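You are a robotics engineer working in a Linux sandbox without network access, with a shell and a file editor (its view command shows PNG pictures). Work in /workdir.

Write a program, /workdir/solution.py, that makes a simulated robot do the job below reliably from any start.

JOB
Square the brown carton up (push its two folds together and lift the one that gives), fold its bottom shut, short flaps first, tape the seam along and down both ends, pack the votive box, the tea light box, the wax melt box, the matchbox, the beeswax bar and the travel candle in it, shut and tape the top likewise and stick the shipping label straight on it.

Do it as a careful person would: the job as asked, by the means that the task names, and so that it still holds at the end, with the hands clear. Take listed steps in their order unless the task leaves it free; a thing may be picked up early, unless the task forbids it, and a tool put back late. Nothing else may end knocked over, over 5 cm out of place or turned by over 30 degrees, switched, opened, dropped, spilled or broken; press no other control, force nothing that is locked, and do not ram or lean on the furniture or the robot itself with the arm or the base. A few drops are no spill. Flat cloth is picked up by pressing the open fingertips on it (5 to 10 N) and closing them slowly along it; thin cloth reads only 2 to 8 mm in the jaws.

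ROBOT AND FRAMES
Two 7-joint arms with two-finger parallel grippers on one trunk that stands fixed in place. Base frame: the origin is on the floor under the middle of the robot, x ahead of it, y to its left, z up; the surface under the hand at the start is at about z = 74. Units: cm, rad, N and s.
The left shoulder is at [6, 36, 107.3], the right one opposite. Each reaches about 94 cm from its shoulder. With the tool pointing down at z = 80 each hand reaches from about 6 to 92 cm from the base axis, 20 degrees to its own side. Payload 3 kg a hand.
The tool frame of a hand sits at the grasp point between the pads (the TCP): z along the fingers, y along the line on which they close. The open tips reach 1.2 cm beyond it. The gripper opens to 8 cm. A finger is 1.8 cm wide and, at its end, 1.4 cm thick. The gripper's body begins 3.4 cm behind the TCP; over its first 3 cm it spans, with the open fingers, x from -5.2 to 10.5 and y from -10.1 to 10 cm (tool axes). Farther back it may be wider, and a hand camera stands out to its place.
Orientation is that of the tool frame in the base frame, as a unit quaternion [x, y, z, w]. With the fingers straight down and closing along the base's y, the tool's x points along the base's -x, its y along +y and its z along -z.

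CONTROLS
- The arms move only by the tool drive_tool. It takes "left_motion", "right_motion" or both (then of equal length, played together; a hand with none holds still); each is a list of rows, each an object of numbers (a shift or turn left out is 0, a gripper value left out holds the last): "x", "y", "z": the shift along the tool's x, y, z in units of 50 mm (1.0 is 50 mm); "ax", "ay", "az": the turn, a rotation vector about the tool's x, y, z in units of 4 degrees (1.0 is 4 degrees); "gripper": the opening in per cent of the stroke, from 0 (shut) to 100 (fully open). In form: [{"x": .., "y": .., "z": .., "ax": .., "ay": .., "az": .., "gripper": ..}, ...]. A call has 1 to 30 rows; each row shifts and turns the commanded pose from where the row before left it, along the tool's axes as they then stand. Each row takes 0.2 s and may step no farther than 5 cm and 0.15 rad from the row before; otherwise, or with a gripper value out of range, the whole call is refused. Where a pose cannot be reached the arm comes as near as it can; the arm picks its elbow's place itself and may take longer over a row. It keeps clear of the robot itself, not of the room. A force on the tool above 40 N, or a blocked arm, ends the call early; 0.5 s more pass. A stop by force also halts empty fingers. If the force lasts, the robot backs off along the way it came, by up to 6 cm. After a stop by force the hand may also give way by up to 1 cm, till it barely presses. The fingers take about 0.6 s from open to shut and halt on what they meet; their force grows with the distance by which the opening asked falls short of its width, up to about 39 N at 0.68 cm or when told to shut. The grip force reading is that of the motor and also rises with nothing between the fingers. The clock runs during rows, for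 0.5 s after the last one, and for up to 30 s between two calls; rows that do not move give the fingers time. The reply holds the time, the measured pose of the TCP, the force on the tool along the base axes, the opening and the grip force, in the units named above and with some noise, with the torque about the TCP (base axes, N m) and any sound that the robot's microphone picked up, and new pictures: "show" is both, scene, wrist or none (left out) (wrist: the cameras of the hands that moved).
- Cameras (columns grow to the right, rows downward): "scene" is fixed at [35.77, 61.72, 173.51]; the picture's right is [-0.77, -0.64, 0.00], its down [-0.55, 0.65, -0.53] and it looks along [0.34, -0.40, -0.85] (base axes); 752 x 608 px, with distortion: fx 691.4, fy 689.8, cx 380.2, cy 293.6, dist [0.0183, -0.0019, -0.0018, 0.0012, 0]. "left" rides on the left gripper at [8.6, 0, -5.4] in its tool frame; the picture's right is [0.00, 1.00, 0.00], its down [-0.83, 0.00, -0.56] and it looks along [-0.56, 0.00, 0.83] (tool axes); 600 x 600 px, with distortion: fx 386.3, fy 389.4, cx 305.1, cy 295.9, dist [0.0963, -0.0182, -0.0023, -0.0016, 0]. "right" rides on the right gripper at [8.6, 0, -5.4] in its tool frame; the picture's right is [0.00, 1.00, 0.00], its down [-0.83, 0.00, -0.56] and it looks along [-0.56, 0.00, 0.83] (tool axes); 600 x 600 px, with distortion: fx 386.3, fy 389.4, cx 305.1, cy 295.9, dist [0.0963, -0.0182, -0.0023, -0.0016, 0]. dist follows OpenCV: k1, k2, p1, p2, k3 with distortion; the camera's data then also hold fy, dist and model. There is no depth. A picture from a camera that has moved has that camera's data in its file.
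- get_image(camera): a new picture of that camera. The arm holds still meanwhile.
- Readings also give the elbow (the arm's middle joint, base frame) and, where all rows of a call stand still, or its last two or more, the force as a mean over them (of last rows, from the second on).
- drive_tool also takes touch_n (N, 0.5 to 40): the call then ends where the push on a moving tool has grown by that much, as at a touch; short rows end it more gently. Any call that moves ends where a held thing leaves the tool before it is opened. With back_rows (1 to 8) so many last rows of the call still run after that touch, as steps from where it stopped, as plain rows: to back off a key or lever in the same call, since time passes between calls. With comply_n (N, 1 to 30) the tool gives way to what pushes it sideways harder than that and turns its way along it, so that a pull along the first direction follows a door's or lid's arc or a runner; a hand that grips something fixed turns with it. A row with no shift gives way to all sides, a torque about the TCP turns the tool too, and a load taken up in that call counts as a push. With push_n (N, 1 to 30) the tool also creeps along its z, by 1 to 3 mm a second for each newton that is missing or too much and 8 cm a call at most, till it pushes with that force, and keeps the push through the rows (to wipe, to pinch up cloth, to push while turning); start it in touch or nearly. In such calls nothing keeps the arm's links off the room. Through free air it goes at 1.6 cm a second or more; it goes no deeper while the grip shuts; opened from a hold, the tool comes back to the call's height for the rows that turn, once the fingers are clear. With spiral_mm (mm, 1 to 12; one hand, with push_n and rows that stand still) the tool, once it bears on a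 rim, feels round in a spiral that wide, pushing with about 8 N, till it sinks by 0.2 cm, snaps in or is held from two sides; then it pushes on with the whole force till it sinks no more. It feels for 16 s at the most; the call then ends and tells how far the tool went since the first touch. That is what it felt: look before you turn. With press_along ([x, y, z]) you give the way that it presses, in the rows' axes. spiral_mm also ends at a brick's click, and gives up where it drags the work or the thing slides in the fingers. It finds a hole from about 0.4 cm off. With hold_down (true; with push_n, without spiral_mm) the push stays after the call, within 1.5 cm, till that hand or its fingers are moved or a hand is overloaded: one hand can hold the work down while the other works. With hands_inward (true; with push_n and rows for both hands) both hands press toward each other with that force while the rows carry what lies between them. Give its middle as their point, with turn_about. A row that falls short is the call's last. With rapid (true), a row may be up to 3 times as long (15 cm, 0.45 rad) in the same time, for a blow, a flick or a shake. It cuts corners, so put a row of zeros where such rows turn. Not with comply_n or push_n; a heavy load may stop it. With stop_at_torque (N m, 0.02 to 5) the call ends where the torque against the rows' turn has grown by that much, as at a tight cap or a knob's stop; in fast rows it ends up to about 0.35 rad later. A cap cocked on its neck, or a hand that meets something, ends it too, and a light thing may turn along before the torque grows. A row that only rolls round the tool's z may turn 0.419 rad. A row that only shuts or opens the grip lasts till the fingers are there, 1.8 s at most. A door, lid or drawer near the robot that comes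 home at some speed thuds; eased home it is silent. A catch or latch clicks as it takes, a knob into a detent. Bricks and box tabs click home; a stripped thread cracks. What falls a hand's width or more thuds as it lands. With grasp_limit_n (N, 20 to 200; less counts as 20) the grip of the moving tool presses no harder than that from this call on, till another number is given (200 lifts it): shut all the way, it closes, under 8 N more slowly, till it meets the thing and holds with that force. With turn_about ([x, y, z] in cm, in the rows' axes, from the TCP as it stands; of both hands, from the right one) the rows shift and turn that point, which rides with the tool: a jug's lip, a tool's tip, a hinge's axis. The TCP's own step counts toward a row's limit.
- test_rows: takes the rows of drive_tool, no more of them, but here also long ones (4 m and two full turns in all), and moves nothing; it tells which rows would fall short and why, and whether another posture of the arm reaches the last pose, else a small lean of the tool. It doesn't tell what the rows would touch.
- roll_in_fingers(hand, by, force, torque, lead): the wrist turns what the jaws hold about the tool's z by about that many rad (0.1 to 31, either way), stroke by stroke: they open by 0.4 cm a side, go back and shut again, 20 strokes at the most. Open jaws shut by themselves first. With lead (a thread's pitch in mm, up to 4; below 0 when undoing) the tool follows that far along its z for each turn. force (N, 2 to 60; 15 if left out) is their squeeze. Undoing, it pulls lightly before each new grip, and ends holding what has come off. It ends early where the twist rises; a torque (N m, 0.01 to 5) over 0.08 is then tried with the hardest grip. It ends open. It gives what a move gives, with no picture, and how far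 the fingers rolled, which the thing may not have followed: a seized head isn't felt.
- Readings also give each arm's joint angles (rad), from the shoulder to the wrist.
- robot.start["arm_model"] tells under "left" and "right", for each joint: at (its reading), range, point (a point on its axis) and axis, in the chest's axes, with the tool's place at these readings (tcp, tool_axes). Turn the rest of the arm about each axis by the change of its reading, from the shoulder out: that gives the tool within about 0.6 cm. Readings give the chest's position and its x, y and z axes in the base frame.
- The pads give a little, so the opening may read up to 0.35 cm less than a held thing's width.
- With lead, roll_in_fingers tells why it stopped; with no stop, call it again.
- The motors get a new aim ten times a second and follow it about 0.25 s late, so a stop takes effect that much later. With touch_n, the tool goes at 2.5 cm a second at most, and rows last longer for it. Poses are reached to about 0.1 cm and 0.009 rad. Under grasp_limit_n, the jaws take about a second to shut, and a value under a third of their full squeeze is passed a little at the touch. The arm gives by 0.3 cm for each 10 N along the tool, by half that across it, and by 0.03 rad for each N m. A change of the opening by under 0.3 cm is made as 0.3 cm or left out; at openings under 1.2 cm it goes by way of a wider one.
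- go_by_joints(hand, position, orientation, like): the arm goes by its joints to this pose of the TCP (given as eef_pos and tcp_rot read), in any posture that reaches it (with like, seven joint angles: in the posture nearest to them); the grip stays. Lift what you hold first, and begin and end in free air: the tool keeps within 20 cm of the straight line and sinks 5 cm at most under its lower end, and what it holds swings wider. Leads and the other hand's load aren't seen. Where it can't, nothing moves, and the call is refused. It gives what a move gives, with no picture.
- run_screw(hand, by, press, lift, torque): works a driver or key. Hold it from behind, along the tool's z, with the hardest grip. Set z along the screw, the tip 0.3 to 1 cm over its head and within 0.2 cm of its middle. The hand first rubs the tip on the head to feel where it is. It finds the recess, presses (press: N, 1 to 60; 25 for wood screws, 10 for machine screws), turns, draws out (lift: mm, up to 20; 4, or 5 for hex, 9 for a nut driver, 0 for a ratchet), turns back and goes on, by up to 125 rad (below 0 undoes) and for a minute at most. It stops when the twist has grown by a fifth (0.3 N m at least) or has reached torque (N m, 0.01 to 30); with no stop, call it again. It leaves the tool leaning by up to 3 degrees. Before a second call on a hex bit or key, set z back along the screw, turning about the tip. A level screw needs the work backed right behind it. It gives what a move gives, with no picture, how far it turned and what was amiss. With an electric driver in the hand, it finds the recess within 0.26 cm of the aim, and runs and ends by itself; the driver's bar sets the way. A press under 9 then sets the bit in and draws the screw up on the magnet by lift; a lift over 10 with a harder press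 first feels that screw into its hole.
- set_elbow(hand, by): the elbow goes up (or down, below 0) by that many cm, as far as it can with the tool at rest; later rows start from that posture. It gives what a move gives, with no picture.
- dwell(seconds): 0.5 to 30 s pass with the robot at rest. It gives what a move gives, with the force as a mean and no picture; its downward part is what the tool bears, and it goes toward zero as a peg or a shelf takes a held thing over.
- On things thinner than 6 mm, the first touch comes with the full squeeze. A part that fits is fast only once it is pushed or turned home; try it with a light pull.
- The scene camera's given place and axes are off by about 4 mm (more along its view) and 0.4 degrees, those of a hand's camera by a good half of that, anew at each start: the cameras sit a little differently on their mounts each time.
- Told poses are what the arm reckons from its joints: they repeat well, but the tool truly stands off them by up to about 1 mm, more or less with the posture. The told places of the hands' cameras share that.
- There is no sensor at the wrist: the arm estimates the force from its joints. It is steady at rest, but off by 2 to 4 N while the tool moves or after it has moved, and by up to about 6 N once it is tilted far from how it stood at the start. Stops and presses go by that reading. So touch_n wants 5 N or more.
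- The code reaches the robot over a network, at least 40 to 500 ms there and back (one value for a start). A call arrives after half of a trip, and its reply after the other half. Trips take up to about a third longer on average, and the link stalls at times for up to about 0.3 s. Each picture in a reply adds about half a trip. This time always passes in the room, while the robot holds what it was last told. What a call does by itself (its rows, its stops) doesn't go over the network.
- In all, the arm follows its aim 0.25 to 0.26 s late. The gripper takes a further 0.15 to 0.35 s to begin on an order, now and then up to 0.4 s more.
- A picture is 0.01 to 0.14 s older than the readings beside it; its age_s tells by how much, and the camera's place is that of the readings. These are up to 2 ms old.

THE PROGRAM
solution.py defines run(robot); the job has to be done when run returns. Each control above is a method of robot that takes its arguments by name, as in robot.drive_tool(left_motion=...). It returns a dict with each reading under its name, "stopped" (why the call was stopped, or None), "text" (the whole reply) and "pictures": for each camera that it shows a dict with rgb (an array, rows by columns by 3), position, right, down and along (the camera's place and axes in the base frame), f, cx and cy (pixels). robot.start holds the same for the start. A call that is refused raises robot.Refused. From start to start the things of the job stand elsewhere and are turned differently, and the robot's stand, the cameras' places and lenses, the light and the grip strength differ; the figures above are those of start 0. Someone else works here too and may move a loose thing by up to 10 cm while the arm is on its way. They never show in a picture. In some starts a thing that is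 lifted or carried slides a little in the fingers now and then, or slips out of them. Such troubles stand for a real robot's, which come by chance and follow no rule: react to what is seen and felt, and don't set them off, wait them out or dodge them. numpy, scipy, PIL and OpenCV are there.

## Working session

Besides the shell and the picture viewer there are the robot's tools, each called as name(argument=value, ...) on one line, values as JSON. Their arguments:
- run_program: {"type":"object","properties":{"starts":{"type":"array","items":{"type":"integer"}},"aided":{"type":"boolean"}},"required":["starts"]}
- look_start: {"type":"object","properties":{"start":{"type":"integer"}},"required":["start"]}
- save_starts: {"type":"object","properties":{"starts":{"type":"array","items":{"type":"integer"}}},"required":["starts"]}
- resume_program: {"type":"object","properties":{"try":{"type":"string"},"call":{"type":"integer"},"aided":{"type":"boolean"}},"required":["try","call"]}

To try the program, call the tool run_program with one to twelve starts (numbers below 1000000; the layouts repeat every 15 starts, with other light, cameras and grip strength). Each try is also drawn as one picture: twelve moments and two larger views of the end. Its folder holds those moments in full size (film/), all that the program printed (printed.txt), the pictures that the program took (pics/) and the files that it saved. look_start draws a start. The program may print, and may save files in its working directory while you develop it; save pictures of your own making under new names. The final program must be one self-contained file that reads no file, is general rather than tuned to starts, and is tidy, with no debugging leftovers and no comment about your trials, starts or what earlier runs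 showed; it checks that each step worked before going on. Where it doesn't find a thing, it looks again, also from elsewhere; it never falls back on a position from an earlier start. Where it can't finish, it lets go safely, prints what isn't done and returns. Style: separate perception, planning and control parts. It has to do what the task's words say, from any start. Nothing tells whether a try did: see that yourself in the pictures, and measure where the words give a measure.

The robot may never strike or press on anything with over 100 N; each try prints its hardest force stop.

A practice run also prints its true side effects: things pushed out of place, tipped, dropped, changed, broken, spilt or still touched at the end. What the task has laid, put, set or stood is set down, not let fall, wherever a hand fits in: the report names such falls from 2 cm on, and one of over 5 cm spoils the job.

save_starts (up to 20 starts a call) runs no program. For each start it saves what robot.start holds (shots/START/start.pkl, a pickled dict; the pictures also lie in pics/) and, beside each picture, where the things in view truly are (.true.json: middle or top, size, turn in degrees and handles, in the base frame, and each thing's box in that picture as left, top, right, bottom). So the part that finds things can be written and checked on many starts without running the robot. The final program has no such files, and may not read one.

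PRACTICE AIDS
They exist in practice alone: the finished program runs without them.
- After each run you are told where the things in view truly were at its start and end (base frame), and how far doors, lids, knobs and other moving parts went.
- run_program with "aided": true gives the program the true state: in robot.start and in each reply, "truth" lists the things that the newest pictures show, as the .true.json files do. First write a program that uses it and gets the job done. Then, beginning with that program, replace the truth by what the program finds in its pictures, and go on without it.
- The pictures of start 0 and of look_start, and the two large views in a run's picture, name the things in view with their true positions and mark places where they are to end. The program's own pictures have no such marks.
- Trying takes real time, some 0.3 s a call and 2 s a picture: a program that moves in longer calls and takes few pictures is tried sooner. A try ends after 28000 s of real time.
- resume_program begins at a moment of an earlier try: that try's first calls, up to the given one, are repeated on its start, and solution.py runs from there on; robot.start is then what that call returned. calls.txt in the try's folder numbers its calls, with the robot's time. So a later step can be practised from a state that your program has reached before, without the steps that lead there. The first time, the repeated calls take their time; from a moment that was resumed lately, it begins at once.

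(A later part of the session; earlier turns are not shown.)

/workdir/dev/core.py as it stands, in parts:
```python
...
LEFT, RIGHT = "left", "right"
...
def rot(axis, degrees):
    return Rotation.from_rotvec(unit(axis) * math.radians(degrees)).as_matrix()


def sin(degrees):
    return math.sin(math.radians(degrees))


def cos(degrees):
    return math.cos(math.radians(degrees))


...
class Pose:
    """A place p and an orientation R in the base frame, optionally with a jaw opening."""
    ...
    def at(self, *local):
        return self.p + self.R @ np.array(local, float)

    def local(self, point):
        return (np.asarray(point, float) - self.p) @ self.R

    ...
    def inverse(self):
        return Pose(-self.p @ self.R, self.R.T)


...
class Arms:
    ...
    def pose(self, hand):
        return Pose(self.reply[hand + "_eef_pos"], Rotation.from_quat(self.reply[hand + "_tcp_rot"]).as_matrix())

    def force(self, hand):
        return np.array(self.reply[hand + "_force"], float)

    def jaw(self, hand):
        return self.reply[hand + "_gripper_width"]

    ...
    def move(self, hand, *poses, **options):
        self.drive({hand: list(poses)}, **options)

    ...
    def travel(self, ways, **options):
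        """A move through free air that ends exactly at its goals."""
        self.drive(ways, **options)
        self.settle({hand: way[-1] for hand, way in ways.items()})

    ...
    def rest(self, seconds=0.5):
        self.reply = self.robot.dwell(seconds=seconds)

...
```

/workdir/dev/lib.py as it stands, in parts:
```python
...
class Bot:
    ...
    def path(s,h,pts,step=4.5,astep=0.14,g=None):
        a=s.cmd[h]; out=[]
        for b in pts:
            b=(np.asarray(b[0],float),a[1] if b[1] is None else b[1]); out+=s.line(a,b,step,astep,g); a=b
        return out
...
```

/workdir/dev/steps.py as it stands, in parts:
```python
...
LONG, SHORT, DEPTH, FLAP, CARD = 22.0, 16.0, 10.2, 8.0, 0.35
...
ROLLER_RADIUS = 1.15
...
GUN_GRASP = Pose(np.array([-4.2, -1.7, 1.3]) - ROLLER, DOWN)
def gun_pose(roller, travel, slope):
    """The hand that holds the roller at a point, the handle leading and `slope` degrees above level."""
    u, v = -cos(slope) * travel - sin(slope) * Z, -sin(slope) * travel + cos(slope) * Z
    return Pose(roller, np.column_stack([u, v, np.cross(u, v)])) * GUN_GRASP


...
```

```bash
cd /workdir; cat dev/steps.py; cat dev/dbg.py; cat solution.py
```

```text
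from core import *
from dbg import *

LONG, SHORT, DEPTH, FLAP, CARD = 22.0, 16.0, 10.2, 8.0, 0.35
PARK = {LEFT: Pose([48, 42, 106], DOWN), RIGHT: Pose([48, -30, 106], DOWN)}


def sweep(start, end, step):
    """Values after `start` up to `end`, no more than `step` apart."""
    return np.linspace(start, end, math.ceil(abs(end - start) / step) + 1)[1:]


def open_folds(arms, hinge, axis, lane=0.0, slide=0.0):
    """hinge: middle of the crease between front and right wall; axis: along the tube, bottom to top."""
    across = np.cross(Z, axis)
    base = hinge * [1, 1, 0] + lane * axis
    stop = Pose(base + (LONG + 1.5) * across + (TABLE + TIP + 0.1) * Z, tool_axes(-Z, across), 0)
    push = Pose(base - (SHORT + 1.5) * across + (TABLE + TIP + 0.15) * Z, tool_axes(-Z, -across), 0)
    arms.travel({LEFT: [stop.shifted(20 * Z), stop.shifted(3 * Z)], RIGHT: [push.shifted(20 * Z), push.shifted(3 * Z)]})
    arms.drive({LEFT: [stop], RIGHT: [push]}, step=1)
    arms.shift(RIGHT, 1.2 * across, step=0.5)
    arms.press(RIGHT, [arms.aim[RIGHT]] * 12, 29, across)
    arms.press(RIGHT, [arms.aim[RIGHT].shifted(2 * Z)], 29, across, step=0.15)

    def swing(start, end, force):
        def fold(angle):
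            return SHORT * (sin(angle) * Z - cos(angle) * across)
        way = [arms.aim[RIGHT].shifted(fold(a) - fold(start)) for a in sweep(start, end, 2)]
        if force:
            arms.press(RIGHT, way, force, across)
        else:
            arms.move(RIGHT, *way)

    swing(8.5, 22, 16)
    swing(22, 46, 9)
    ang(arms, 46)
    arms.shift(LEFT, 0.3 * Z, step=0.2)
    by = slide * axis - 14 * across
    arms.drive({hand: [arms.aim[hand].shifted(by)] for hand in (LEFT, RIGHT)}, step=1)
    corner = arms.aim[LEFT].at(-0.9, 0, TIP)
    arms.move(LEFT, *[arms.aim[LEFT].turned(axis, -t, corner).shifted(max(0, 1.8 * sin(t) - 0.25) * Z - 1.2 * sin(t) * across)
                      for t in np.linspace(4, 28, 7)])
    swing(48, 80, 8)
    swing(80, 92, None)
    swing(92, 46, None)
    arms.shift(RIGHT, 6 * Z - 3 * across)


def hook_pose(hinge, axis, angle, sink=0.0):
    """The right hand over the raised fold: one fingertip on the back wall, the other outside the right wall."""
    across, lean, half = np.cross(Z, axis), 20, 2.0
    fingers, closing = sin(lean) * across - cos(lean) * Z, cos(lean) * across + sin(lean) * Z
    fold = hinge + SHORT * (sin(angle) * Z - cos(angle) * across)
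    inner, outer = TIP * fingers + half * closing, TIP * fingers - half * closing
    height = fold[2] + CARD - sink - inner[2]
    drop = fold[2] - (height + outer[2])
    by_tip = -CARD / sin(angle) + drop * cos(angle) / sin(angle) - outer @ across
    by_pad = -CARD * sin(angle) - outer @ across + (drop + CARD * 0.5) * sin(lean) / cos(lean)
    return Pose(fold * [1, 1, 0] + min(by_tip, by_pad) * across + height * Z, tool_axes(fingers, -axis), 2 * half)


def set_creases(arms, hinge, axis, angle):
    """Take the raised fold over to the far side, so that the walls spring back to square."""
    across = np.cross(Z, axis)

    def arc(start, end, sink):
        return [hook_pose(hinge, axis, a, sink) for a in sweep(start, end, 2.5)]

    def pressed(start, end, force):
        off = arms.aim[RIGHT].p - hook_pose(hinge, axis, start).p
        arms.press(RIGHT, [pose.shifted(off) for pose in arc(start, end, 0)], force, -Z)

    hook = hook_pose(hinge, axis, angle, -0.3)
    arms.travel({RIGHT: [hook.shifted(8 * Z - 3 * across), hook.shifted(Z - 1.5 * across)]})
    arms.move(RIGHT, hook, step=0.5)
    arms.move(RIGHT, *arc(angle, 60, -0.1), *arc(60, 78, 0.1))
    arms.press(RIGHT, [arms.aim[RIGHT]] * 6, 22, -Z)
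    arms.shift(LEFT, 2.0 * across + 0.3 * Z, step=0.5)
    pressed(78, 94, 22)
    ang(arms, 94)
    arms.move(LEFT, arms.aim[LEFT].shifted(2 * across + 6 * Z), arms.aim[LEFT].shifted(12 * across + 14 * Z), PARK[LEFT])
    pressed(94, 105, 12)
    arms.move(RIGHT, *arc(105, 120, 0.1), *arc(120, 137, 0))
    ang(arms, 137)
    arms.move(RIGHT, *arc(137, 110, 0), *arc(110, 95, -0.2))
    arms.shift(RIGHT, Z - 2 * across, step=0.4)
    arms.shift(RIGHT, 5 * Z)


def stand_up(arms, hinge, axis, angle, place):
    """Pinch the back bottom flap of the lying tube and stand it, bottom up, at `place` (x axis = long axis)."""
    across = np.cross(Z, axis)
    crease = hinge + (LONG / 2 - SHORT * cos(angle)) * across + (SHORT * sin(angle) + CARD / 2) * Z - DEPTH / 2 * axis
    pinch = Pose(crease - (FLAP - 1.6) * axis, tool_axes(axis, -across), 5)
    arms.travel({RIGHT: [arms.aim[RIGHT].shifted(8 * Z), Pose(pinch.p - 8 * axis + 8 * Z, pinch.R, 5), pinch.shifted(-5 * axis)]})
    arms.move(RIGHT, pinch, step=1.5)
    arms.set_jaw(RIGHT, 0)
    arms.move(RIGHT, pinch.opened(None).shifted(16 * Z), step=2)
    crease = place.at(-SHORT / 2 * cos(angle), -SHORT / 2, FLAP + DEPTH)
    stood = Pose(crease + (FLAP - 1.6) * Z - CARD / 2 * place.R[:, 1], tool_axes(-Z, -place.R[:, 0]))
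    hanging = stood.turned(place.R[:, 0], 3, crease)
    arms.move(RIGHT, Pose(arms.aim[RIGHT].p, tool_axes(-Z, -across)), hanging.shifted(6 * Z), step=2, turn=6)
    arms.move(RIGHT, hanging, stood, step=1, turn=4)
    ang(arms, 'stood')
    arms.set_jaw(RIGHT, 4)
    arms.shift(RIGHT, 8 * Z)


def on_flap(crease, inward, R, angle, reach):
    """The pose whose shut fingertips touch the outer face of a flap, `reach` from its crease."""
    along, normal = cos(angle) * Z + sin(angle) * inward, sin(angle) * Z - cos(angle) * inward
    bulge = np.abs(normal @ R[:, :2]) @ [0.9, 1.4]
    return Pose.placing([0, 0, TIP], crease + reach * along + (CARD + bulge) * normal, R, 0)


def fold_short_flaps(arms, rim):
    """rim: pose in the middle of the long flaps' creases, x along the seam and away from the robot."""
    e1, e2 = rim.R[:, 0], rim.R[:, 1]

    def touch(hand, angle):
        end, tilt, yaw = (1, 14 * ramp(angle, 20, 90) - 2, 35) if hand == LEFT else (-1, 38, 30)
        R = rot(e2, end * tilt) @ tool_axes(-Z, end * (cos(yaw) * e2 + sin(yaw) * e1))
        return on_flap(rim.at(end * LONG / 2, -end * 0.8, -0.4), -end * e1, R, angle, 5.4 - 1.0 * ramp(angle, 10, 70))

    def way(hand, angles):
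        return [touch(hand, angle) for angle in angles]

    ready = {hand: touch(hand, -18) for hand in (LEFT, RIGHT)}
    arms.travel({hand: [pose.shifted(7 * Z + (18 * e2 - 3 * e1 if hand == LEFT else -18 * e2)), pose.shifted(4 * Z)] for hand, pose in ready.items()})
    arms.drive({hand: [pose] for hand, pose in ready.items()}, step=2)
    arms.drive({hand: way(hand, sweep(-18, 135, 5)) for hand in ready})
    ang(arms, 135)
    arms.drive({hand: way(hand, sweep(135, 55, 6)) for hand in ready})
    arms.drive({LEFT: [arms.aim[LEFT].shifted(8 * Z - 2 * e1)], RIGHT: [arms.aim[RIGHT].shifted(8 * Z - 10 * e1)]})


def shut_long_flaps(arms, rim):
    e1, e2 = rim.R[:, 0], rim.R[:, 1]
    hold = Pose.placing([0, 0, TIP], rim.at(0, 3.6, -0.3), rot(e1, -4) @ tool_axes(-Z, e2), 8)
    crease = rim.at(0, -SHORT / 2, 0)
    pinch = Pose(rim.at(-LONG / 2 + 0.6, -SHORT / 2 - CARD / 2, 6), tool_axes(e1, Z), 4)
    arms.travel({LEFT: [hold.shifted(14 * Z)], RIGHT: [pinch.shifted(-7 * e1 + 3 * Z)]})
    arms.move(LEFT, hold.shifted(4 * Z), hold, step=1.5)
    arms.move(RIGHT, pinch.shifted(-5 * e1), pinch, step=2)
    arms.set_jaw(RIGHT, 0)
    ang(arms, 'pinched'); jt(arms)
    pinch = pinch.opened(None)
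    arms.move(RIGHT, *[pinch.turned(e1, -a, crease) for a in sweep(0, 50, 5)])
    jt(arms)

    def straddle(angle, reach=4.2):
        touch = rim.at(-2, SHORT / 2 + CARD * cos(angle) - reach * sin(angle), reach * cos(angle) + CARD * sin(angle))
        return Pose.placing([0, 0, TIP], touch - 4 * e2, rot(e2, 18) @ tool_axes(-Z, -e1), 8)

    arms.move(LEFT, hold.shifted(12 * Z), straddle(-15).shifted(8 * Z))
    arms.move(RIGHT, *[pinch.turned(e1, -a, crease) for a in sweep(50, 73, 5)])
    arms.move(LEFT, straddle(-15), step=2)
    arms.move(LEFT, *map(straddle, sweep(-15, 72, 5)))
    arms.set_jaw(RIGHT, 1.6)
    arms.shift(RIGHT, -6 * e1, step=1.5)
    arms.move(LEFT, *map(straddle, (78, 85, 90)))
    level = Pose(arms.aim[RIGHT].p - 12 * e2 + 4 * Z, pinch.R)
    arms.move(RIGHT, level); jt(arms)
    arms.move(RIGHT, Pose(level.p + 4 * e1 - 12 * e2, rot(e2, -40) @ tool_axes(-Z, -e2))); jt(arms)
    tips = arms.aim[LEFT].at(0, 0, TIP)
    arms.press(LEFT, [arms.aim[LEFT].turned(e2, -a, tips) for a in sweep(0, 47, 4)], 20, -Z)
    arms.press(LEFT, [arms.aim[LEFT]] * 6, 25, -Z, hold_down=True)
    ang(arms, 'held')


ROLLER_RADIUS = 1.15
ROLLER = np.array([14.2, -5.1, 0.0])
GUN_GRASP = Pose(np.array([-4.2, -1.7, 1.3]) - ROLLER, DOWN)


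def gun_pose(roller, travel, slope):
    """The hand that holds the roller at a point, the handle leading and `slope` degrees above level."""
    u, v = -cos(slope) * travel - sin(slope) * Z, -sin(slope) * travel + cos(slope) * Z
    return Pose(roller, np.column_stack([u, v, np.cross(u, v)])) * GUN_GRASP


def take_gun(arms, gun):
    grasp = Pose(gun.at(*ROLLER), gun.R) * GUN_GRASP
    arms.travel({RIGHT: [grasp.opened(6).shifted(14 * Z), grasp.shifted(4 * Z)]})
    arms.move(RIGHT, grasp, step=1.5)
    rep(arms, 'at gun')
    arms.set_jaw(RIGHT, 0)
    arms.move(RIGHT, grasp.shifted(3 * Z), step=1)
    arms.move(RIGHT, grasp.shifted(26 * Z), step=2.5)
    return grasp


def tape_seam(arms, top):
    e1, e2 = top.R[:, 0], top.R[:, 1]
    end, r, tail = LONG / 2 + CARD, ROLLER_RADIUS, 5.5

    def gun(along, height, slope):
        return gun_pose(top.at(along, 0, height), -e1, slope)

    def roller():
        return top.local((arms.pose(RIGHT) * GUN_GRASP.inverse()).p)

    def log(tag):
        print(np.round(roller(), 2), end=''); ang(arms, tag)

    ready = gun(end + r + 2.5, -tail, 87)
    arms.travel({RIGHT: [ready.shifted(-14 * e2 + 4 * Z), ready]}, step=2.5, turn=5)
    arms.move(RIGHT, gun(end + r + 0.6, -tail, 87), step=0.6)
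    arms.press(RIGHT, [arms.aim[RIGHT]] * 10, 8, -e1)
    log('wall')
    arms.press(RIGHT, [gun(roller()[0], -0.6, 88)], 8, -e1, step=0.4)
    log('edge')
    far = roller()[0] - r
    arms.move(RIGHT, *[gun(far + r * cos(a), (r - 0.15) * sin(a), 88) for a in (0, 22, 45, 68, 90)], gun(far - 0.6, r - 0.15, 88), step=0.4)
    arms.press(RIGHT, [arms.aim[RIGHT]] * 4, 12, -Z)
    log('top')
    arms.press(RIGHT, [gun(5, roller()[2], 95)], 12, -Z, step=0.4)
    log('run')
    side = Pose.placing([0.9, 0, TIP], top.at(0, 6.3, 0), rot(e1, -35) @ tool_axes(-Z, e2), 8)
    lifted = arms.aim[LEFT].shifted(4 * Z)
    arms.move(LEFT, lifted, step=0.7)
    arms.travel({LEFT: [lifted.shifted(14 * e2 + 2 * Z), side.shifted(10 * e2 + 6 * Z), side.shifted(3 * Z)]})
    arms.move(LEFT, side.shifted(0.2 * Z), step=0.7)
    arms.press(LEFT, [arms.aim[LEFT]] * 8, 22, -Z, hold_down=True)
    log('side')
    arms.press(RIGHT, [gun(-3, roller()[2], 60)], 12, -Z, step=0.6)
    log('mid')
    arms.press(RIGHT, [gun(-end + 1, roller()[2], 30)], 12, -Z, step=0.6)
    log('end')
    height, near = roller()[2] - r, far - 2 * end
    arms.move(RIGHT, *[gun(near - r * sin(a), height + r * cos(a), 30) for a in (0, 22, 45, 68, 90)], gun(near - r, height - 0.6, 30), step=0.4)
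    log('corner')
    arms.press(RIGHT, [arms.aim[RIGHT]] * 5 + [arms.aim[RIGHT].shifted(-6 * Z)], 8, e1, step=0.4)
    log('down')
    for slope in (40, 50, 60, 70):
        along, _, height = roller()
        arms.press(RIGHT, [gun(along, height, slope)], 8, e1, turn=2)
        log(slope)
    arms.shift(RIGHT, -4 * e1, step=0.8)
    log('away')
from core import *
import traceback
QUIET=set()
def things(r):
    T=r.get('truth',[]); return {t['name']:t for t in (T['things'] if isinstance(T,dict) else T)}
def rep(a,tag=''):
    o=[f"[{tag}]"]
    for h in (LEFT,RIGHT):
        P=a.pose(h); F=a.force(h); p=P.p
        o.append(f"{h[0].upper()} {p[0]:.1f},{p[1]:.1f},{p[2]:.1f} e{np.linalg.norm(p-a.aim[h].p):.1f}/{turn_between(P.R,a.aim[h].R):.0f} F{F[0]:.0f},{F[1]:.0f},{F[2]:.0f} w{a.jaw(h):.1f}")
    print(' '.join(o),[l[:90] for l in a.reply['text'].split('\n') if not l.startswith(('left','right','chest','clock','stops so far','taken'))] or '')
def ang(a,tag='',cams=('scene',),r=True):
    if r: rep(a,tag)
    seen={}
    for c in cams: a.picture(c); seen.update(things(a.shot))
    o=[]
    for n,t in seen.items():
        if 'now' in t:
            if ('wall' in n and 'back' not in n) or ('flap' in n and abs(t['now'])>2.5 and not QUIET & {n.split()[3]}):
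                o.append(''.join(w[0] if w not in('back','bottom') else w[:2] for w in n.split()[2:])+f"={t['now']:.0f}")
        elif n=='brown carton': o.append(f"C{t['centre']} y{t['yaw']:.0f} t{t['tilt']}")
    print('   ',' '.join(sorted(o))); return seen
def snap(a,cam,name):
    pic=a.picture(cam); cv2.imwrite(name+'.png',pic['rgb'][...,::-1]); return pic
def guarded(f):
    def run(robot):
        a=Arms(robot)
        try: f(a)
        except Failed as e:
            print('FAILED',str(e)[:160],[f'{t.name}:{t.lineno}' for t in traceback.extract_tb(e.__traceback__)][1:-1]); ang(a,'fail')
    return run
def true_box(a,seen=None):
    "standing carton: Pose on the table under the middle, x = long axis (toward +y), and skew"
    if seen is None:
        a.picture('scene'); seen=things(a.shot)
    c=seen['brown carton']; t=np.array(seen['brown carton inside']['top']); yaw=wrap(c['yaw']-90,180)+90
    w=[s['now'] for n,s in seen.items() if n.endswith(('left wall','right wall'))]
    th=w[0] if w else 180-seen['brown carton back wall']['now']
    return Pose([t[0],t[1],TABLE],rot(Z,yaw)),th
def said(r): return ' | '.join(l[:330] for l in r['text'].split('\n') if not l.startswith(('left_','right_','chest','clock','stops so far','taken')) and 'joints allow' not in l)
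def test(a,ways,tag=''):
    r=a.robot.test_rows(**{h+'_motion':a._rows(h,w) for h,w in a._fill(ways,12,25).items()}); print('T',tag,said(r))
def true_all(a,cams=('scene',)):
    seen={}
    for c in cams: a.picture(c); seen.update(things(a.shot))
    return seen
def wall_angle(seen):
    w=[s['now'] for n,s in seen.items() if n.endswith(('left wall','right wall'))]
    return w[0] if w else 180-seen['brown carton back wall']['now']
def true_lying(a,seen=None):
    seen=seen or true_all(a); c=seen['brown carton']; axis=heading(c['yaw']+90)
    return np.array([*c['centre'][:2],74.35])-11*np.cross(Z,axis),axis,wall_angle(seen)
def true_rim(a,z,seen=None):
    "standing carton: rim pose, e1 away from robot"
    seen=seen or true_all(a); c=seen['brown carton']; th=wall_angle(seen)
    e1=heading(wrap(c['yaw'],180)); f=np.array([*c['centre'][:2],z]); e2=np.cross(Z,e1)
    t=[np.array([*s['centre'][:2],z]) for n,s in seen.items() if n.endswith('wall')][0]; n=np.sign((t-f)@e2)
    return Pose(f+n*e2*(0.2+8*sin(th))+heading(c['yaw'])*8*cos(th),rot(Z,bearing(e1))),th
def jt(a): print('   q',*[h[0]+str(np.round(np.degrees(a.joints(h))).astype(int).tolist()) for h in (LEFT,RIGHT)])
import sys
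sys.path.insert(0,'/workdir/dev')
from steps import *
@guarded
def run(arms):
    rim,th=true_rim(arms,92.2)
    fold_short_flaps(arms,rim)
    s=ang(arms,'short'); rim,th=true_rim(arms,92.2,s)
    shut_long_flaps(arms,rim)
    top,th=true_rim(arms,92.4); print(top.p,bearing(top.R[:,0]))
    QUIET.add('bottom')
    take_gun(arms,Pose([73.9,-19.1,76.9],rot(Z,10)))
    tape_seam(arms,top)
```

```bash
cd /workdir; cat dev/lib.py; cat dev/clear.py; cat dev/mont.py; sed -n 74,112p runs/040_start1/calls.txt | cut -c1-150; tail -30 runs/040_start1/printed.txt | cut -c1-220
```

```text
import numpy as np, cv2, math
from scipy.spatial.transform import Rotation as Rot
def unit(v):
    v=np.asarray(v,float); return v/np.linalg.norm(v)
def rot(axis,deg): return Rot.from_rotvec(unit(axis)*math.radians(deg)).as_matrix()
def frame(z,y=None,x=None):
    z=unit(z)
    if y is not None:
        y=np.asarray(y,float); y=unit(y-z*(y@z)); x=np.cross(y,z)
    else:
        x=np.asarray(x,float); x=unit(x-z*(x@z)); y=np.cross(z,x)
    return np.column_stack([x,y,z])
DOWN=frame([0,0,-1],y=[0,1,0])
def look_pose(cam,target,up):
    along=unit(np.subtract(target,cam)); up=np.asarray(up,float)
    down=-unit(up-along*(up@along)); right=np.cross(down,along)
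    C=np.column_stack([right,down,along]); Ct=np.array([[0,1,0],[-0.83,0,-0.56],[-0.56,0,0.83]]).T
    Ct/=np.linalg.norm(Ct,axis=0)
    R=C@Ct.T
    return np.asarray(cam,float)-R@np.array([8.6,0,-5.4]),R
class Bot:
    def __init__(s,robot):
        s.r=robot; s.last=robot.start; s.cmd={}; s.n=0
        for h in ('left','right'): s.cmd[h]=s.pose(h)
    def pose(s,h): return np.array(s.last[h+'_eef_pos'],float),Rot.from_quat(s.last[h+'_tcp_rot']).as_matrix()
    def force(s,h): return np.array(s.last[h+'_force'],float)
    def rows(s,h,way):
        p,R=s.cmd[h]; out=[]
        for w in way:
            q,Q=w[0],w[1]
            d=R.T@(q-p)/5; a=Rot.from_matrix(R.T@Q).as_rotvec()/math.radians(4)
            row=dict(x=d[0],y=d[1],z=d[2],ax=a[0],ay=a[1],az=a[2]); row={k:float(v) for k,v in row.items()}
            if len(w)>2 and w[2] is not None: row['gripper']=float(np.clip(w[2]/8*100,0,100))
            out.append(row); p,R=q,Q
        return out
    def play(s,ways,show=None,**kw):
        n=max(len(w) for w in ways.values())
        ways={h:list(w)+[w[-1]]*(n-len(w)) for h,w in ways.items()}
        for i in range(0,n,30):
            a={h+'_motion':s.rows(h,w[i:i+30]) for h,w in ways.items()}
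            if show and i+30>=n: a['show']=show
            s.last=s.r.drive_tool(**a,**kw)
            for h,w in ways.items(): s.cmd[h]=w[i:i+30][-1][:2]
            if s.last['stopped']:
                print('STOP',s.last['stopped'][:110])
                for h in ways: s.cmd[h]=s.pose(h)
                break
            for h in ways:
                p,R=s.pose(h)
                if np.linalg.norm(p-s.cmd[h][0])>1.2 or Rot.from_matrix(R.T@s.cmd[h][1]).magnitude()>0.12:
                    print('SHORT',h,np.round(s.cmd[h][0],1),np.round(p,1),[l for l in s.last['text'].split('\n') if not l.startswith(('left','right','chest','clock'))]); s.cmd[h]=(p,R)
        return s.last
    def line(s,a,b,step=4.5,astep=0.14,g=None,n=None):
        (p,R),(q,Q)=a,b; q=np.asarray(q,float); v=Rot.from_matrix(R.T@Q).as_rotvec()
        n=n or max(1,math.ceil(np.linalg.norm(q-p)/step),math.ceil(np.linalg.norm(v)/astep))
        return [(p+(q-p)*k/n,R@Rot.from_rotvec(v*k/n).as_matrix(),g) for k in range(1,n+1)]
    def path(s,h,pts,step=4.5,astep=0.14,g=None):
        a=s.cmd[h]; out=[]
        for b in pts:
            b=(np.asarray(b[0],float),a[1] if b[1] is None else b[1]); out+=s.line(a,b,step,astep,g); a=b
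        return out
    def move(s,h,p,R=None,step=4.5,g=None,**kw): return s.play({h:s.path(h,[(p,R)],step,g=g)},**kw)
    def grip(s,h,g,**kw): return s.play({h:[s.cmd[h]+(g,)]},**kw)
    def rep(s,tag=''):
        o=[f"[{tag}] t={s.last['clock']:.1f}"]
        for h in ('left','right'):
            p,R=s.pose(h); e=p-s.cmd[h][0]; ea=np.degrees(Rot.from_matrix(R@s.cmd[h][1].T).magnitude())
            F=s.force(h); o.append(f"{h[0].upper()} {p[0]:.1f},{p[1]:.1f},{p[2]:.1f} e{np.linalg.norm(e):.1f}/{ea:.0f} F{F[0]:.0f},{F[1]:.0f},{F[2]:.0f} w{s.last[h+'_gripper_width']:.1f}")
        print(' '.join(o))
    def snap(s,cam,name):
        s.last_pic=s.r.get_image(camera=cam); pic=s.last_pic['pictures'][cam]
        cv2.imwrite(name+'.png',pic['rgb'][...,::-1]); return pic
import json
def load_pic(base):
    d=json.load(open(base+'.json')); d['rgb']=cv2.imread(base+'.png')[...,::-1].copy(); return d
def project(pic,P):
    P=np.asarray(P,float); d=P-np.array(pic['position']); z=d@np.array(pic['along'])
    z=np.where(z>0.1,z,np.nan); x=d@np.array(pic['right'])/z; y=d@np.array(pic['down'])/z
    k1,k2,p1,p2,k3=pic.get('dist',[0]*5); r=x*x+y*y; r=np.where(r<2.2,r,np.nan); g=1+k1*r+k2*r*r+k3*r**3
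    return np.stack([pic['f']*(x*g+2*p1*x*y+p2*(r+2*x*x))+pic['cx'],pic.get('fy',pic['f'])*(y*g+p1*(r+2*y*y)+2*p2*x*y)+pic['cy']],-1)
def rays(pic,uv):
    K=np.array([[pic['f'],0,pic['cx']],[0,pic.get('fy',pic['f']),pic['cy']],[0,0,1]])
    n=cv2.undistortPoints(np.asarray(uv,float).reshape(-1,1,2),K,np.array(pic.get('dist',[0]*5),float)).reshape(-1,2)
    return n[:,:1]*np.array(pic['right'])+n[:,1:]*np.array(pic['down'])+np.array(pic['along'])
def rectify(pic,o,u,v,ur,vr,res=20,grid=True):
    "plane o+a*u+b*v; a to the right, b upward"
    a=np.arange(ur[0],ur[1],1/res); b=np.arange(vr[1],vr[0],-1/res); A,B=np.meshgrid(a,b)
    uv=np.nan_to_num(project(pic,np.asarray(o,float)+A[...,None]*np.asarray(u,float)+B[...,None]*np.asarray(v,float)),nan=-9).astype(np.float32)
    im=cv2.remap(pic['rgb'],uv[...,0],uv[...,1],cv2.INTER_CUBIC)[...,::-1].copy()
    if grid:
        for x in range(math.ceil(ur[0]),int(ur[1])+1):
            for y in range(math.ceil(vr[0]),int(vr[1])+1):
                cv2.circle(im,(int((x-ur[0])*res),int((vr[1]-y)*res)),2 if x%5==0 and y%5==0 else 1,(0,255,0) if x%5==0 or y%5==0 else (255,255,0),-1)
        for x in range(math.ceil(ur[0]),int(ur[1])+1):
            if x%5==0: cv2.putText(im,str(x),(int((x-ur[0])*res),im.shape[0]-4),0,0.45,(0,0,255),1)
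        for y in range(math.ceil(vr[0]),int(vr[1])+1):
            if y%5==0: cv2.putText(im,str(y),(2,int((vr[1]-y)*res)),0,0.45,(0,0,255),1)
    return im
def angles(b,cams=('scene',)):
    seen={}
    for c in cams:
        r=b.r.get_image(camera=c); T=r.get('truth',[])
        for t in (T['things'] if isinstance(T,dict) else T): seen[t['name']]=t
    o=[]
    for n,t in seen.items():
        if 'now' in t: o.append(''.join(w[0] if w not in('back','bottom') else w[:2] for w in n.split()[2:])+f"={t['now']:.0f}") if ('wall' in n and 'back' not in n) or ('flap' in n and abs(t['now'])>1) else None
        elif n=='brown carton': o.append(f"C{t['centre']} y{t['yaw']:.0f} t{t['tilt']}")
    print('   ',' '.join(sorted(o))); return seen

Z=np.array([0,0,1.]);X=np.array([1.,0,0]);Y=np.array([0,1.,0])
def extra(b): return [l for l in b.last['text'].split('\n') if not l.startswith(('left_','right_','chest','clock'))]
ROLLER=np.array([14.2,-5.1,0]); GRIP=np.array([-4.2,-1.7,0])
def gunR(travel,th):
    t=unit(travel); th=math.radians(th)
    u=-math.cos(th)*t-math.sin(th)*Z; v=-math.sin(th)*t+math.cos(th)*Z
    return np.column_stack([u,v,np.cross(u,v)])
def tool(roller,G): return np.asarray(roller,float)+G@(GRIP-ROLLER),G@DOWN
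def things(r):
    T=r.get('truth',[]); return {t['name']:t for t in (T['things'] if isinstance(T,dict) else T)}
from core import *
def boxes(jaw=0):
    h=jaw/2
    return {'body':([-2.9,-10.2,-11],[2.9,10.2,-3.4]),'box':([-5.2,-1.5,-8.2],[-2.5,1.5,-4.5]),'cam':([7.6,-1.4,-8.4],[11.1,1.4,-5.1]),
     'strut':([2.5,-0.8,-11],[9.5,0.8,-8]),'wrist':([-4.3,-4.3,-25],[4.3,4.3,-11]),
     'f1':([-0.9,h,-2.4],[0.9,h+1.4,1.2]),'f2':([-0.9,-h-1.4,-2.4],[0.9,-h,1.2]),'g1':([-1.05,h,-3.4],[1.05,h+2.6,-1.6]),'g2':([-1.05,-h-2.6,-3.4],[1.05,-h,-1.6])}
def dist(P,pts,jaw=0,skip=()):
    q=P.local(pts); o={}
    for n,(lo,hi) in boxes(jaw).items():
        if n in skip: continue
        d=np.maximum(np.array(lo)-q,q-np.array(hi)); o[n]=(np.linalg.norm(np.maximum(d,0),axis=1)+np.minimum(d.max(1),0)).min()-0.18
    return o
def rect(o,u,v,step=0.5):
    o,u,v=map(lambda t:np.array(t,float),(o,u,v))
    a=np.linspace(0,1,int(np.linalg.norm(u)/step)+2); b=np.linspace(0,1,int(np.linalg.norm(v)/step)+2)
    return (o+a[:,None,None]*u+b[None,:,None]*v).reshape(-1,3)
def carton(s1=0,s2=0,l1=0,l2=0):
    "origin: centre at the long flaps' hinge level; s1 at +x, l1 at +y"
    p={}
    for n,sg,a in (('s1',1,s1),('s2',-1,s2)):
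        p[n]=rect([sg*11.17,-7.7,-0.4],[0,15.4,0],[-sg*8*sin(a),0,8*cos(a)]); p['w'+n]=rect([sg*11.17,-8,-0.4],[0,16,0],[0,0,-9.4])
    for n,sg,a in (('l1',1,l1),('l2',-1,l2)):
        p[n]=rect([-11,sg*8.17,0],[22,0,0],[0,-sg*8*sin(a),8*cos(a)]); p['w'+n]=rect([-11,sg*8.17,0],[22,0,0],[0,0,-10.2])
    return p
def tip_corners(jaw=0):
    h=jaw/2+1.4; return np.array([[x,y,1.2] for x in(-.9,.9) for y in(-h,h)])
def cloud(P,jaw=0):
    o=[]
    for n,(lo,hi) in boxes(jaw).items():
        g=np.meshgrid(*[np.linspace(a,b,max(2,int((b-a)/1.0)+1)) for a,b in zip(lo,hi)]); o.append(np.stack(g,-1).reshape(-1,3))
    return np.vstack(o)@P.R.T+P.p
def gap(A,ja,B,jb):
    d=dist(A,cloud(B,jb),ja); k=min(d,key=d.get); return f'{d[k]:.1f}{k}'
import sys,cv2,numpy as np
# usage: mont.py cols width files...
cols=int(sys.argv[1]); W=int(sys.argv[2]); ims=[]
for f in sys.argv[3:]:
    crop=None
    if ':' in f: f,c=f.split(':'); crop=[int(v) for v in c.split(',')]
    im=cv2.imread(f)
    if crop: im=im[crop[1]:crop[3],crop[0]:crop[2]]
    im=cv2.resize(im,(W,int(im.shape[0]*W/im.shape[1])),interpolation=cv2.INTER_AREA if W<im.shape[1] else cv2.INTER_CUBIC)
    cv2.putText(im,f.split('/')[-1][:-4],(3,14),0,0.45,(0,255,255),1); ims.append(im)
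rows=[]
for i in range(0,len(ims),cols):
    r=ims[i:i+cols]; H=max(x.shape[0] for x in r); o=np.zeros((H,W*cols,3),np.uint8)
    for k,x in enumerate(r): o[:x.shape[0],k*W:(k+1)*W]=x
    rows.append(o)
cv2.imwrite('/workdir/dev/m.png',np.vstack(rows))
74 175.8 s get_image
75 179.6 s drive_tool
76 181.0 s drive_tool
77 182.9 s drive_tool
78 184.6 s drive_tool
79 187.4 s drive_tool
80 194.3 s drive_tool
81 195.8 s drive_tool
82 196.8 s drive_tool
83 198.4 s drive_tool
84 201.4 s drive_tool
85 201.8 s get_image
86 205.5 s drive_tool
87 205.8 s get_image
88 209.0 s drive_tool
89 210.7 s drive_tool
90 211.1 s get_image
91 213.5 s drive_tool
92 213.9 s get_image
93 216.1 s drive_tool
94 221.7 s drive_tool
95 223.5 s drive_tool
96 225.3 s drive_tool
97 227.8 s drive_tool
98 228.2 s get_image
99 235.2 s drive_tool
100 236.7 s drive_tool
101 237.0 s get_image
102 243.8 s drive_tool
103 244.3 s get_image
104 248.5 s drive_tool
105 248.8 s get_image
106 253.9 s drive_tool
107 254.3 s get_image
108 256.8 s drive_tool
109 257.1 s get_image
110 259.3 s drive_tool
111 259.7 s get_image
112 262.1 s drive_tool
[62.75880923  6.90940996 92.4       ] -12.0
[at gun] L 60.1,7.8,93.9 e0.0/0 F0,3,24 w7.9 R 70.0,-21.5,78.1 e0.1/0 F-1,-0,2 w6.0 
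[12.42 -0.03 -5.52][wall] L 60.1,7.8,93.9 e0.0/0 F-1,3,25 w7.9 R 76.7,2.6,105.5 e0.0/0 F3,-4,-7 w2.2 
    C[64.6, 14.9, 87.1] y168 t90 rw=89
[11.87 -0.13 -0.67][edge] L 60.1,7.8,93.9 e0.0/0 F-0,3,25 w7.9 R 76.5,2.6,110.3 e0.0/0 F5,-2,-7 w2.2 ['heard: rip, rip']
    C[64.6, 14.9, 87.1] y168 t90 rw=89
[9.34 0.1  1.15][top] L 60.1,7.8,93.9 e0.0/0 F1,2,24 w7.9 R 75.0,3.0,111.9 e0.0/0 F2,-2,8 w2.2 
    C[64.6, 14.9, 87.1] y168 t90 rw=89
[4.98 0.18 1.16][run] L 60.1,7.8,93.9 e0.0/0 F1,3,25 w7.9 R 72.3,3.7,111.6 e0.0/0 F1,-3,7 w2.2 ['heard: rip, rip']
    C[64.6, 14.9, 87.1] y168 t90 rw=89
[4.87 0.22 1.17][side] L 64.1,13.0,93.9 e0.0/0 F-6,2,23 w8.0 R 72.3,3.7,111.6 e0.1/0 F0,-2,6 w2.2 
    C[64.6, 15.0, 87.1] y168 t90 lw=89 rw=89
[-2.4  -0.02  0.37][mid] L 64.1,13.0,93.9 e0.0/0 F-5,2,22 w8.0 R 54.0,7.4,110.4 e0.0/0 F-1,-3,10 w2.4 ['heard: rip']
    C[64.7, 15.0, 87.1] y168 t90 lw=89 rw=89
[-9.67 -0.23 -1.59][end] L 64.1,13.0,93.9 e0.0/0 F-6,2,23 w8.0 R 39.0,10.4,102.9 e0.0/0 F2,-4,2 w2.5 ['heard: rip, rip, rip, rip']
    C[64.7, 15.0, 87.1] y168 t90 lw=89 rw=89
[-13.15   0.11  -2.97][corner] L 64.1,13.0,93.9 e0.0/0 F-5,3,22 w8.0 R 35.6,11.3,101.4 e0.2/1 F-1,-2,4 w2.7 ['heard: rip']
    C[64.7, 15.0, 87.1] y168 t90 lw=89 rw=89
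[-10.     0.26  -8.4 ][down] L 64.1,13.0,93.9 e0.0/0 F-5,2,22 w8.0 R 38.3,10.9,95.5 e0.0/0 F-1,-2,8 w3.6 ['heard: rip, rip']
    C[64.7, 15.0, 87.1] y168 t90 lw=89 rw=89
[-10.05   0.06  -8.35][40] L 64.1,13.0,93.9 e0.0/0 F-5,3,23 w8.0 R 40.9,10.3,98.4 e0.0/0 F-2,-2,10 w3.9 ['heard: rip, rip']
    C[64.7, 15.0, 87.1] y168 t90 lw=89 rw=89
[-10.11   0.08  -8.07][50] L 64.1,13.0,93.9 e0.0/0 F-4,2,22 w8.0 R 43.2,9.8,100.4 e0.0/0 F-3,-1,13 w4.1 ['heard: rip']
    C[64.7, 15.0, 87.1] y168 t90 lw=89 rw=89
[-10.58   0.15  -7.53][60] L 64.1,13.0,93.9 e0.0/0 F-3,2,22 w8.0 R 45.5,9.3,102.3 e0.0/0 F-4,-1,20 w4.5 ['heard: rip']
    C[64.7, 15.0, 87.1] y168 t90 lw=89 rw=89
[-11.43   0.27  -6.74][70] L 64.1,13.0,93.9 e0.0/0 F-2,2,21 w8.0 R 47.6,8.9,104.0 e0.0/0 F-5,-1,32 w4.9 
    C[64.7, 15.0, 87.1] y168 t90 lw=89 rw=89
[-1.545e+01 -1.000e-02 -6.730e+00][away] L 64.1,13.0,93.9 e0.0/0 F-4,2,21 w8.0 R 44.0,9.6,104.1 e0.4/1 F2,-3,22 w5.0 ['heard: rip']
    C[64.7, 15.0, 87.1] y168 t90 lw=89 rw=89
```

View /workdir/start0/pics/000_scene.png

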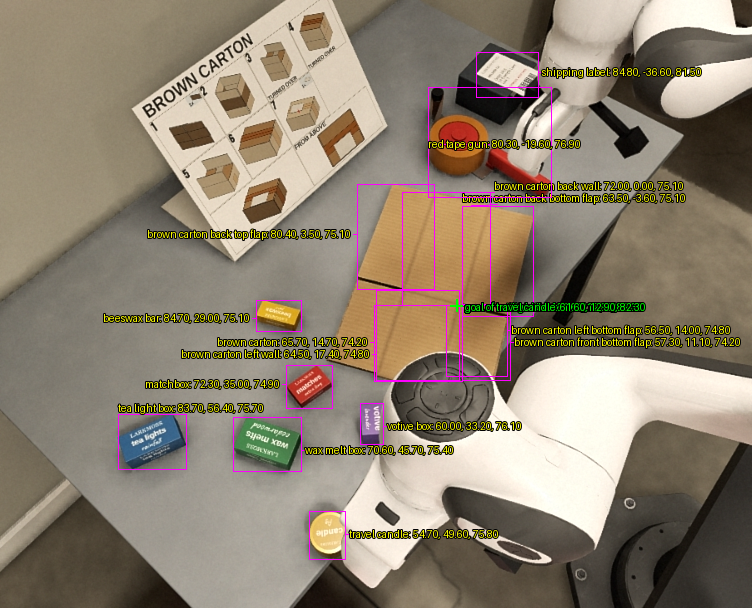

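```bash
cd /workdir; cat > solution.py <<'E'
import sys
sys.path.insert(0,'/workdir/dev')
from steps import *
@guarded
def run(arms):
    top=Pose([62.76,6.91,92.4],rot(Z,-12)); e1,e2=top.R[:,0],top.R[:,1]
    end,r=LONG/2+CARD,ROLLER_RADIUS
    def gun(a,h,s): return gun_pose(top.at(a,0,h),-e1,s)
    def log(tag):
        p=top.local((arms.pose(RIGHT)*GUN_GRASP.inverse()).p); T=np.array(arms.reply['right_torque'])@top.R; F=arms.force(RIGHT)@top.R
        print(tag,np.round(p,2),'T',np.round(T,2),'F',np.round(F,1),'w',arms.jaw(RIGHT),[l[7:] for l in arms.reply['text'].split('\n') if l.startswith('heard')] or '')
    arms.travel({RIGHT:[gun(end+r+1.0,-6.5,87)]}); log('free')
    arms.rest(); log('rest')
    for gap in (0.6,0.3,0.1,-0.1,-0.3,-0.5):
        arms.move(RIGHT,gun(end+r+gap,-6.5,87),step=0.3); log(f'gap {gap}')
        arms.move(RIGHT,gun(end+r+gap,-4.0,87),step=0.5); log('   up')
        if 'rip' in arms.reply['text']: break
        arms.move(RIGHT,gun(end+r+1,-4.0,87),gun(end+r+1,-6.5,87),step=1)
    arms.move(RIGHT,gun(end+r+gap,-0.3,87),step=0.5); log('edge')
    far=end+gap
    for a in (22,45,68,90):
        arms.move(RIGHT,gun(far+r*cos(a),(r-0.1)*sin(a),87),step=0.4); log(f'c{a}')
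    arms.move(RIGHT,gun(far-1.5,r-0.15,87),step=0.4); log('top')
    arms.move(RIGHT,gun(5,r-0.15,95),step=0.4); log('run')
E
```

```text
(no output)
```

resume_program(try="040_start1", call=82, aided=true)

```text
start 1: the program ran to its end; ended at 215 s after 11 calls; force stops 0; side effects: pc carton back bottom is still touched; pc carton front bottom is still touched; pc gun is still touched; picture: runs/041_start1/film.png
truly, at the start (base frame, cm): brown carton middle [73.0, 18.0, 74.2], turned -90.0 degrees; votive box middle [73.2, 57.1, 76.1], turned 25.0 degrees; brown carton inside top [68.5, 18.0, 82.3], turned -90.0 degrees; tea light box middle [73.5, 46.4, 75.7], turned -29.0 degrees; wax melt box middle [85.4, 47.4, 75.4], turned -173.0 degrees; matchbox middle [67.3, 34.0, 74.9], turned -155.0 degrees; beeswax bar middle [86.1, 36.8, 75.1], turned -153.0 degrees; travel candle middle [65.2, 56.2, 75.8], turned 12.0 degrees; shipping label middle [77.5, -34.0, 81.5], turned -90.0 degrees; red tape gun middle [73.9, -19.1, 76.9], turned 10.0 degrees; brown carton right bottom flap middle [64.3, -1.0, 74.5], turned to -0.0 degrees (shut 90.0, open 0.0); brown carton right wall middle [73.0, -1.0, 74.5], turned to 2.0 degrees (shut 90.0, open 0.0); brown carton back bottom flap middle [63.9, 2.0, 75.1], turned to 0.0 degrees (shut 90.0, open 0.0); brown carton back wall middle [73.0, 2.0, 75.1], turned to 178.0 degrees (shut 90.0, open 0.0); brown carton right top flap middle [81.7, -1.0, 74.5], turned to -0.0 degrees (shut 90.0, open 0.0); brown carton back top flap middle [82.1, 2.0, 75.1], turned to 0.0 degrees (shut 90.0, open 0.0)
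truly, at the end (base frame, cm): brown carton middle [64.6, 14.9, 87.1], turned 168.0 degrees; votive box middle [73.2, 57.1, 76.1], turned 25.0 degrees; brown carton inside top [62.9, 6.9, 91.6], turned 168.0 degrees; tea light box middle [73.5, 46.4, 75.7], turned -29.0 degrees; wax melt box middle [85.4, 47.4, 75.4], turned -173.0 degrees; matchbox middle [67.3, 34.0, 74.9], turned -155.0 degrees; beeswax bar middle [86.1, 36.8, 75.1], turned -153.0 degrees; travel candle middle [65.2, 56.2, 75.8], turned 12.0 degrees; shipping label middle [77.5, -34.0, 81.5], turned -90.0 degrees; brown carton right bottom flap middle [55.8, 8.4, 91.8], turned to 90.0 degrees (shut 90.0, open 0.0); brown carton front bottom flap middle [63.7, 10.9, 92.2], turned to 90.3 degrees (shut 90.0, open 0.0); brown carton back bottom flap middle [61.7, 2.9, 92.2], turned to 90.3 degrees (shut 90.0, open 0.0); red tape gun middle [73.8, 4.5, 107.2], turned 166.0 degrees; brown carton right wall middle [51.8, 9.3, 87.1], turned to 88.9 degrees (shut 90.0, open 0.0); brown carton back wall middle [60.8, -1.0, 87.1], turned to 91.1 degrees (shut 90.0, open 0.0); brown carton left wall middle [73.6, 4.5, 87.1], turned to 88.9 degrees (shut 90.0, open 0.0)
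truly, parts that move: brown carton right bottom flap turns from 90 (shut) to 0 (open) degrees: -0 at the start, -0 to 124.4 on the way, 90 at the end; brown carton right wall turns from 90 (shut) to 0 (open) degrees: 2 at the start, 2 to 89.2 on the way, 88.9 at the end; brown carton back bottom flap turns from 90 (shut) to 0 (open) degrees: 0 at the start, -1.5 to 90.3 on the way, 90.3 at the end; brown carton back wall turns from 90 (shut) to 0 (open) degrees: 178 at the start, 90.8 to 178 on the way, 91.1 at the end; brown carton right top flap turns from 90 (shut) to 0 (open) degrees: -0 at the start, -0 to 1.2 on the way, 1.2 at the end; brown carton back top flap turns from 90 (shut) to 0 (open) degrees: 0 at the start, 0 to 0 on the way, 0 at the end; brown carton left bottom flap turns from 90 (shut) to 0 (open) degrees: 0 at the start, 0 to 127.1 on the way, 90 at the end; brown carton front bottom flap turns from 90 (shut) to 0 (open) degrees: 0.3 at the start, -1.5 to 90.3 on the way, 90.3 at the end
free [13.54 -0.08 -6.51] T [0.22 0.03 0.08] F [ 2.1 -3.7 -5.6] w 2.19 
rest [13.54 -0.07 -6.49] T [0.27 0.01 0.09] F [ 1.9 -3.7 -5.6] w 2.19 
gap 0.6 [13.09  0.   -6.45] T [ 0.45 -0.13  0.05] F [ 1.3 -3.  -6.6] w 2.19 
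   up [13.09  0.   -3.94] T [ 0.56 -0.02  0.05] F [ 0.8 -2.6 -6.5] w 2.19 
edge [13.07 -0.03 -0.26] T [ 0.35  0.07 -0.05] F [ 1.1 -1.5 -5.7] w 2.19 
c22 [12.98 -0.08  0.39] T [ 0.44  0.16 -0.01] F [ 1.7 -2.  -6. ] w 2.19 
c45 [12.77  0.04  0.77] T [0.57 0.02 0.16] F [ 2.6 -1.4 -6.8] w 2.19 
c68 [12.36 -0.04  0.96] T [0.34 0.01 0.24] F [ 2.6 -1.7 -5.4] w 2.19 
c90 [11.96 -0.06  1.1 ] T [ 0.32 -0.06  0.  ] F [ 1.9 -1.6 -4.6] w 2.19 
top [10.38  0.05  1.1 ] T [0.46 0.21 0.01] F [ 1.8 -2.5 -3.3] w 2.19 
run [ 4.87 -0.02  1.09] T [ 0.49  0.21 -0.09] F [ 0.6 -2.7 -3.4] w 2.19 ['rip, rip']
```

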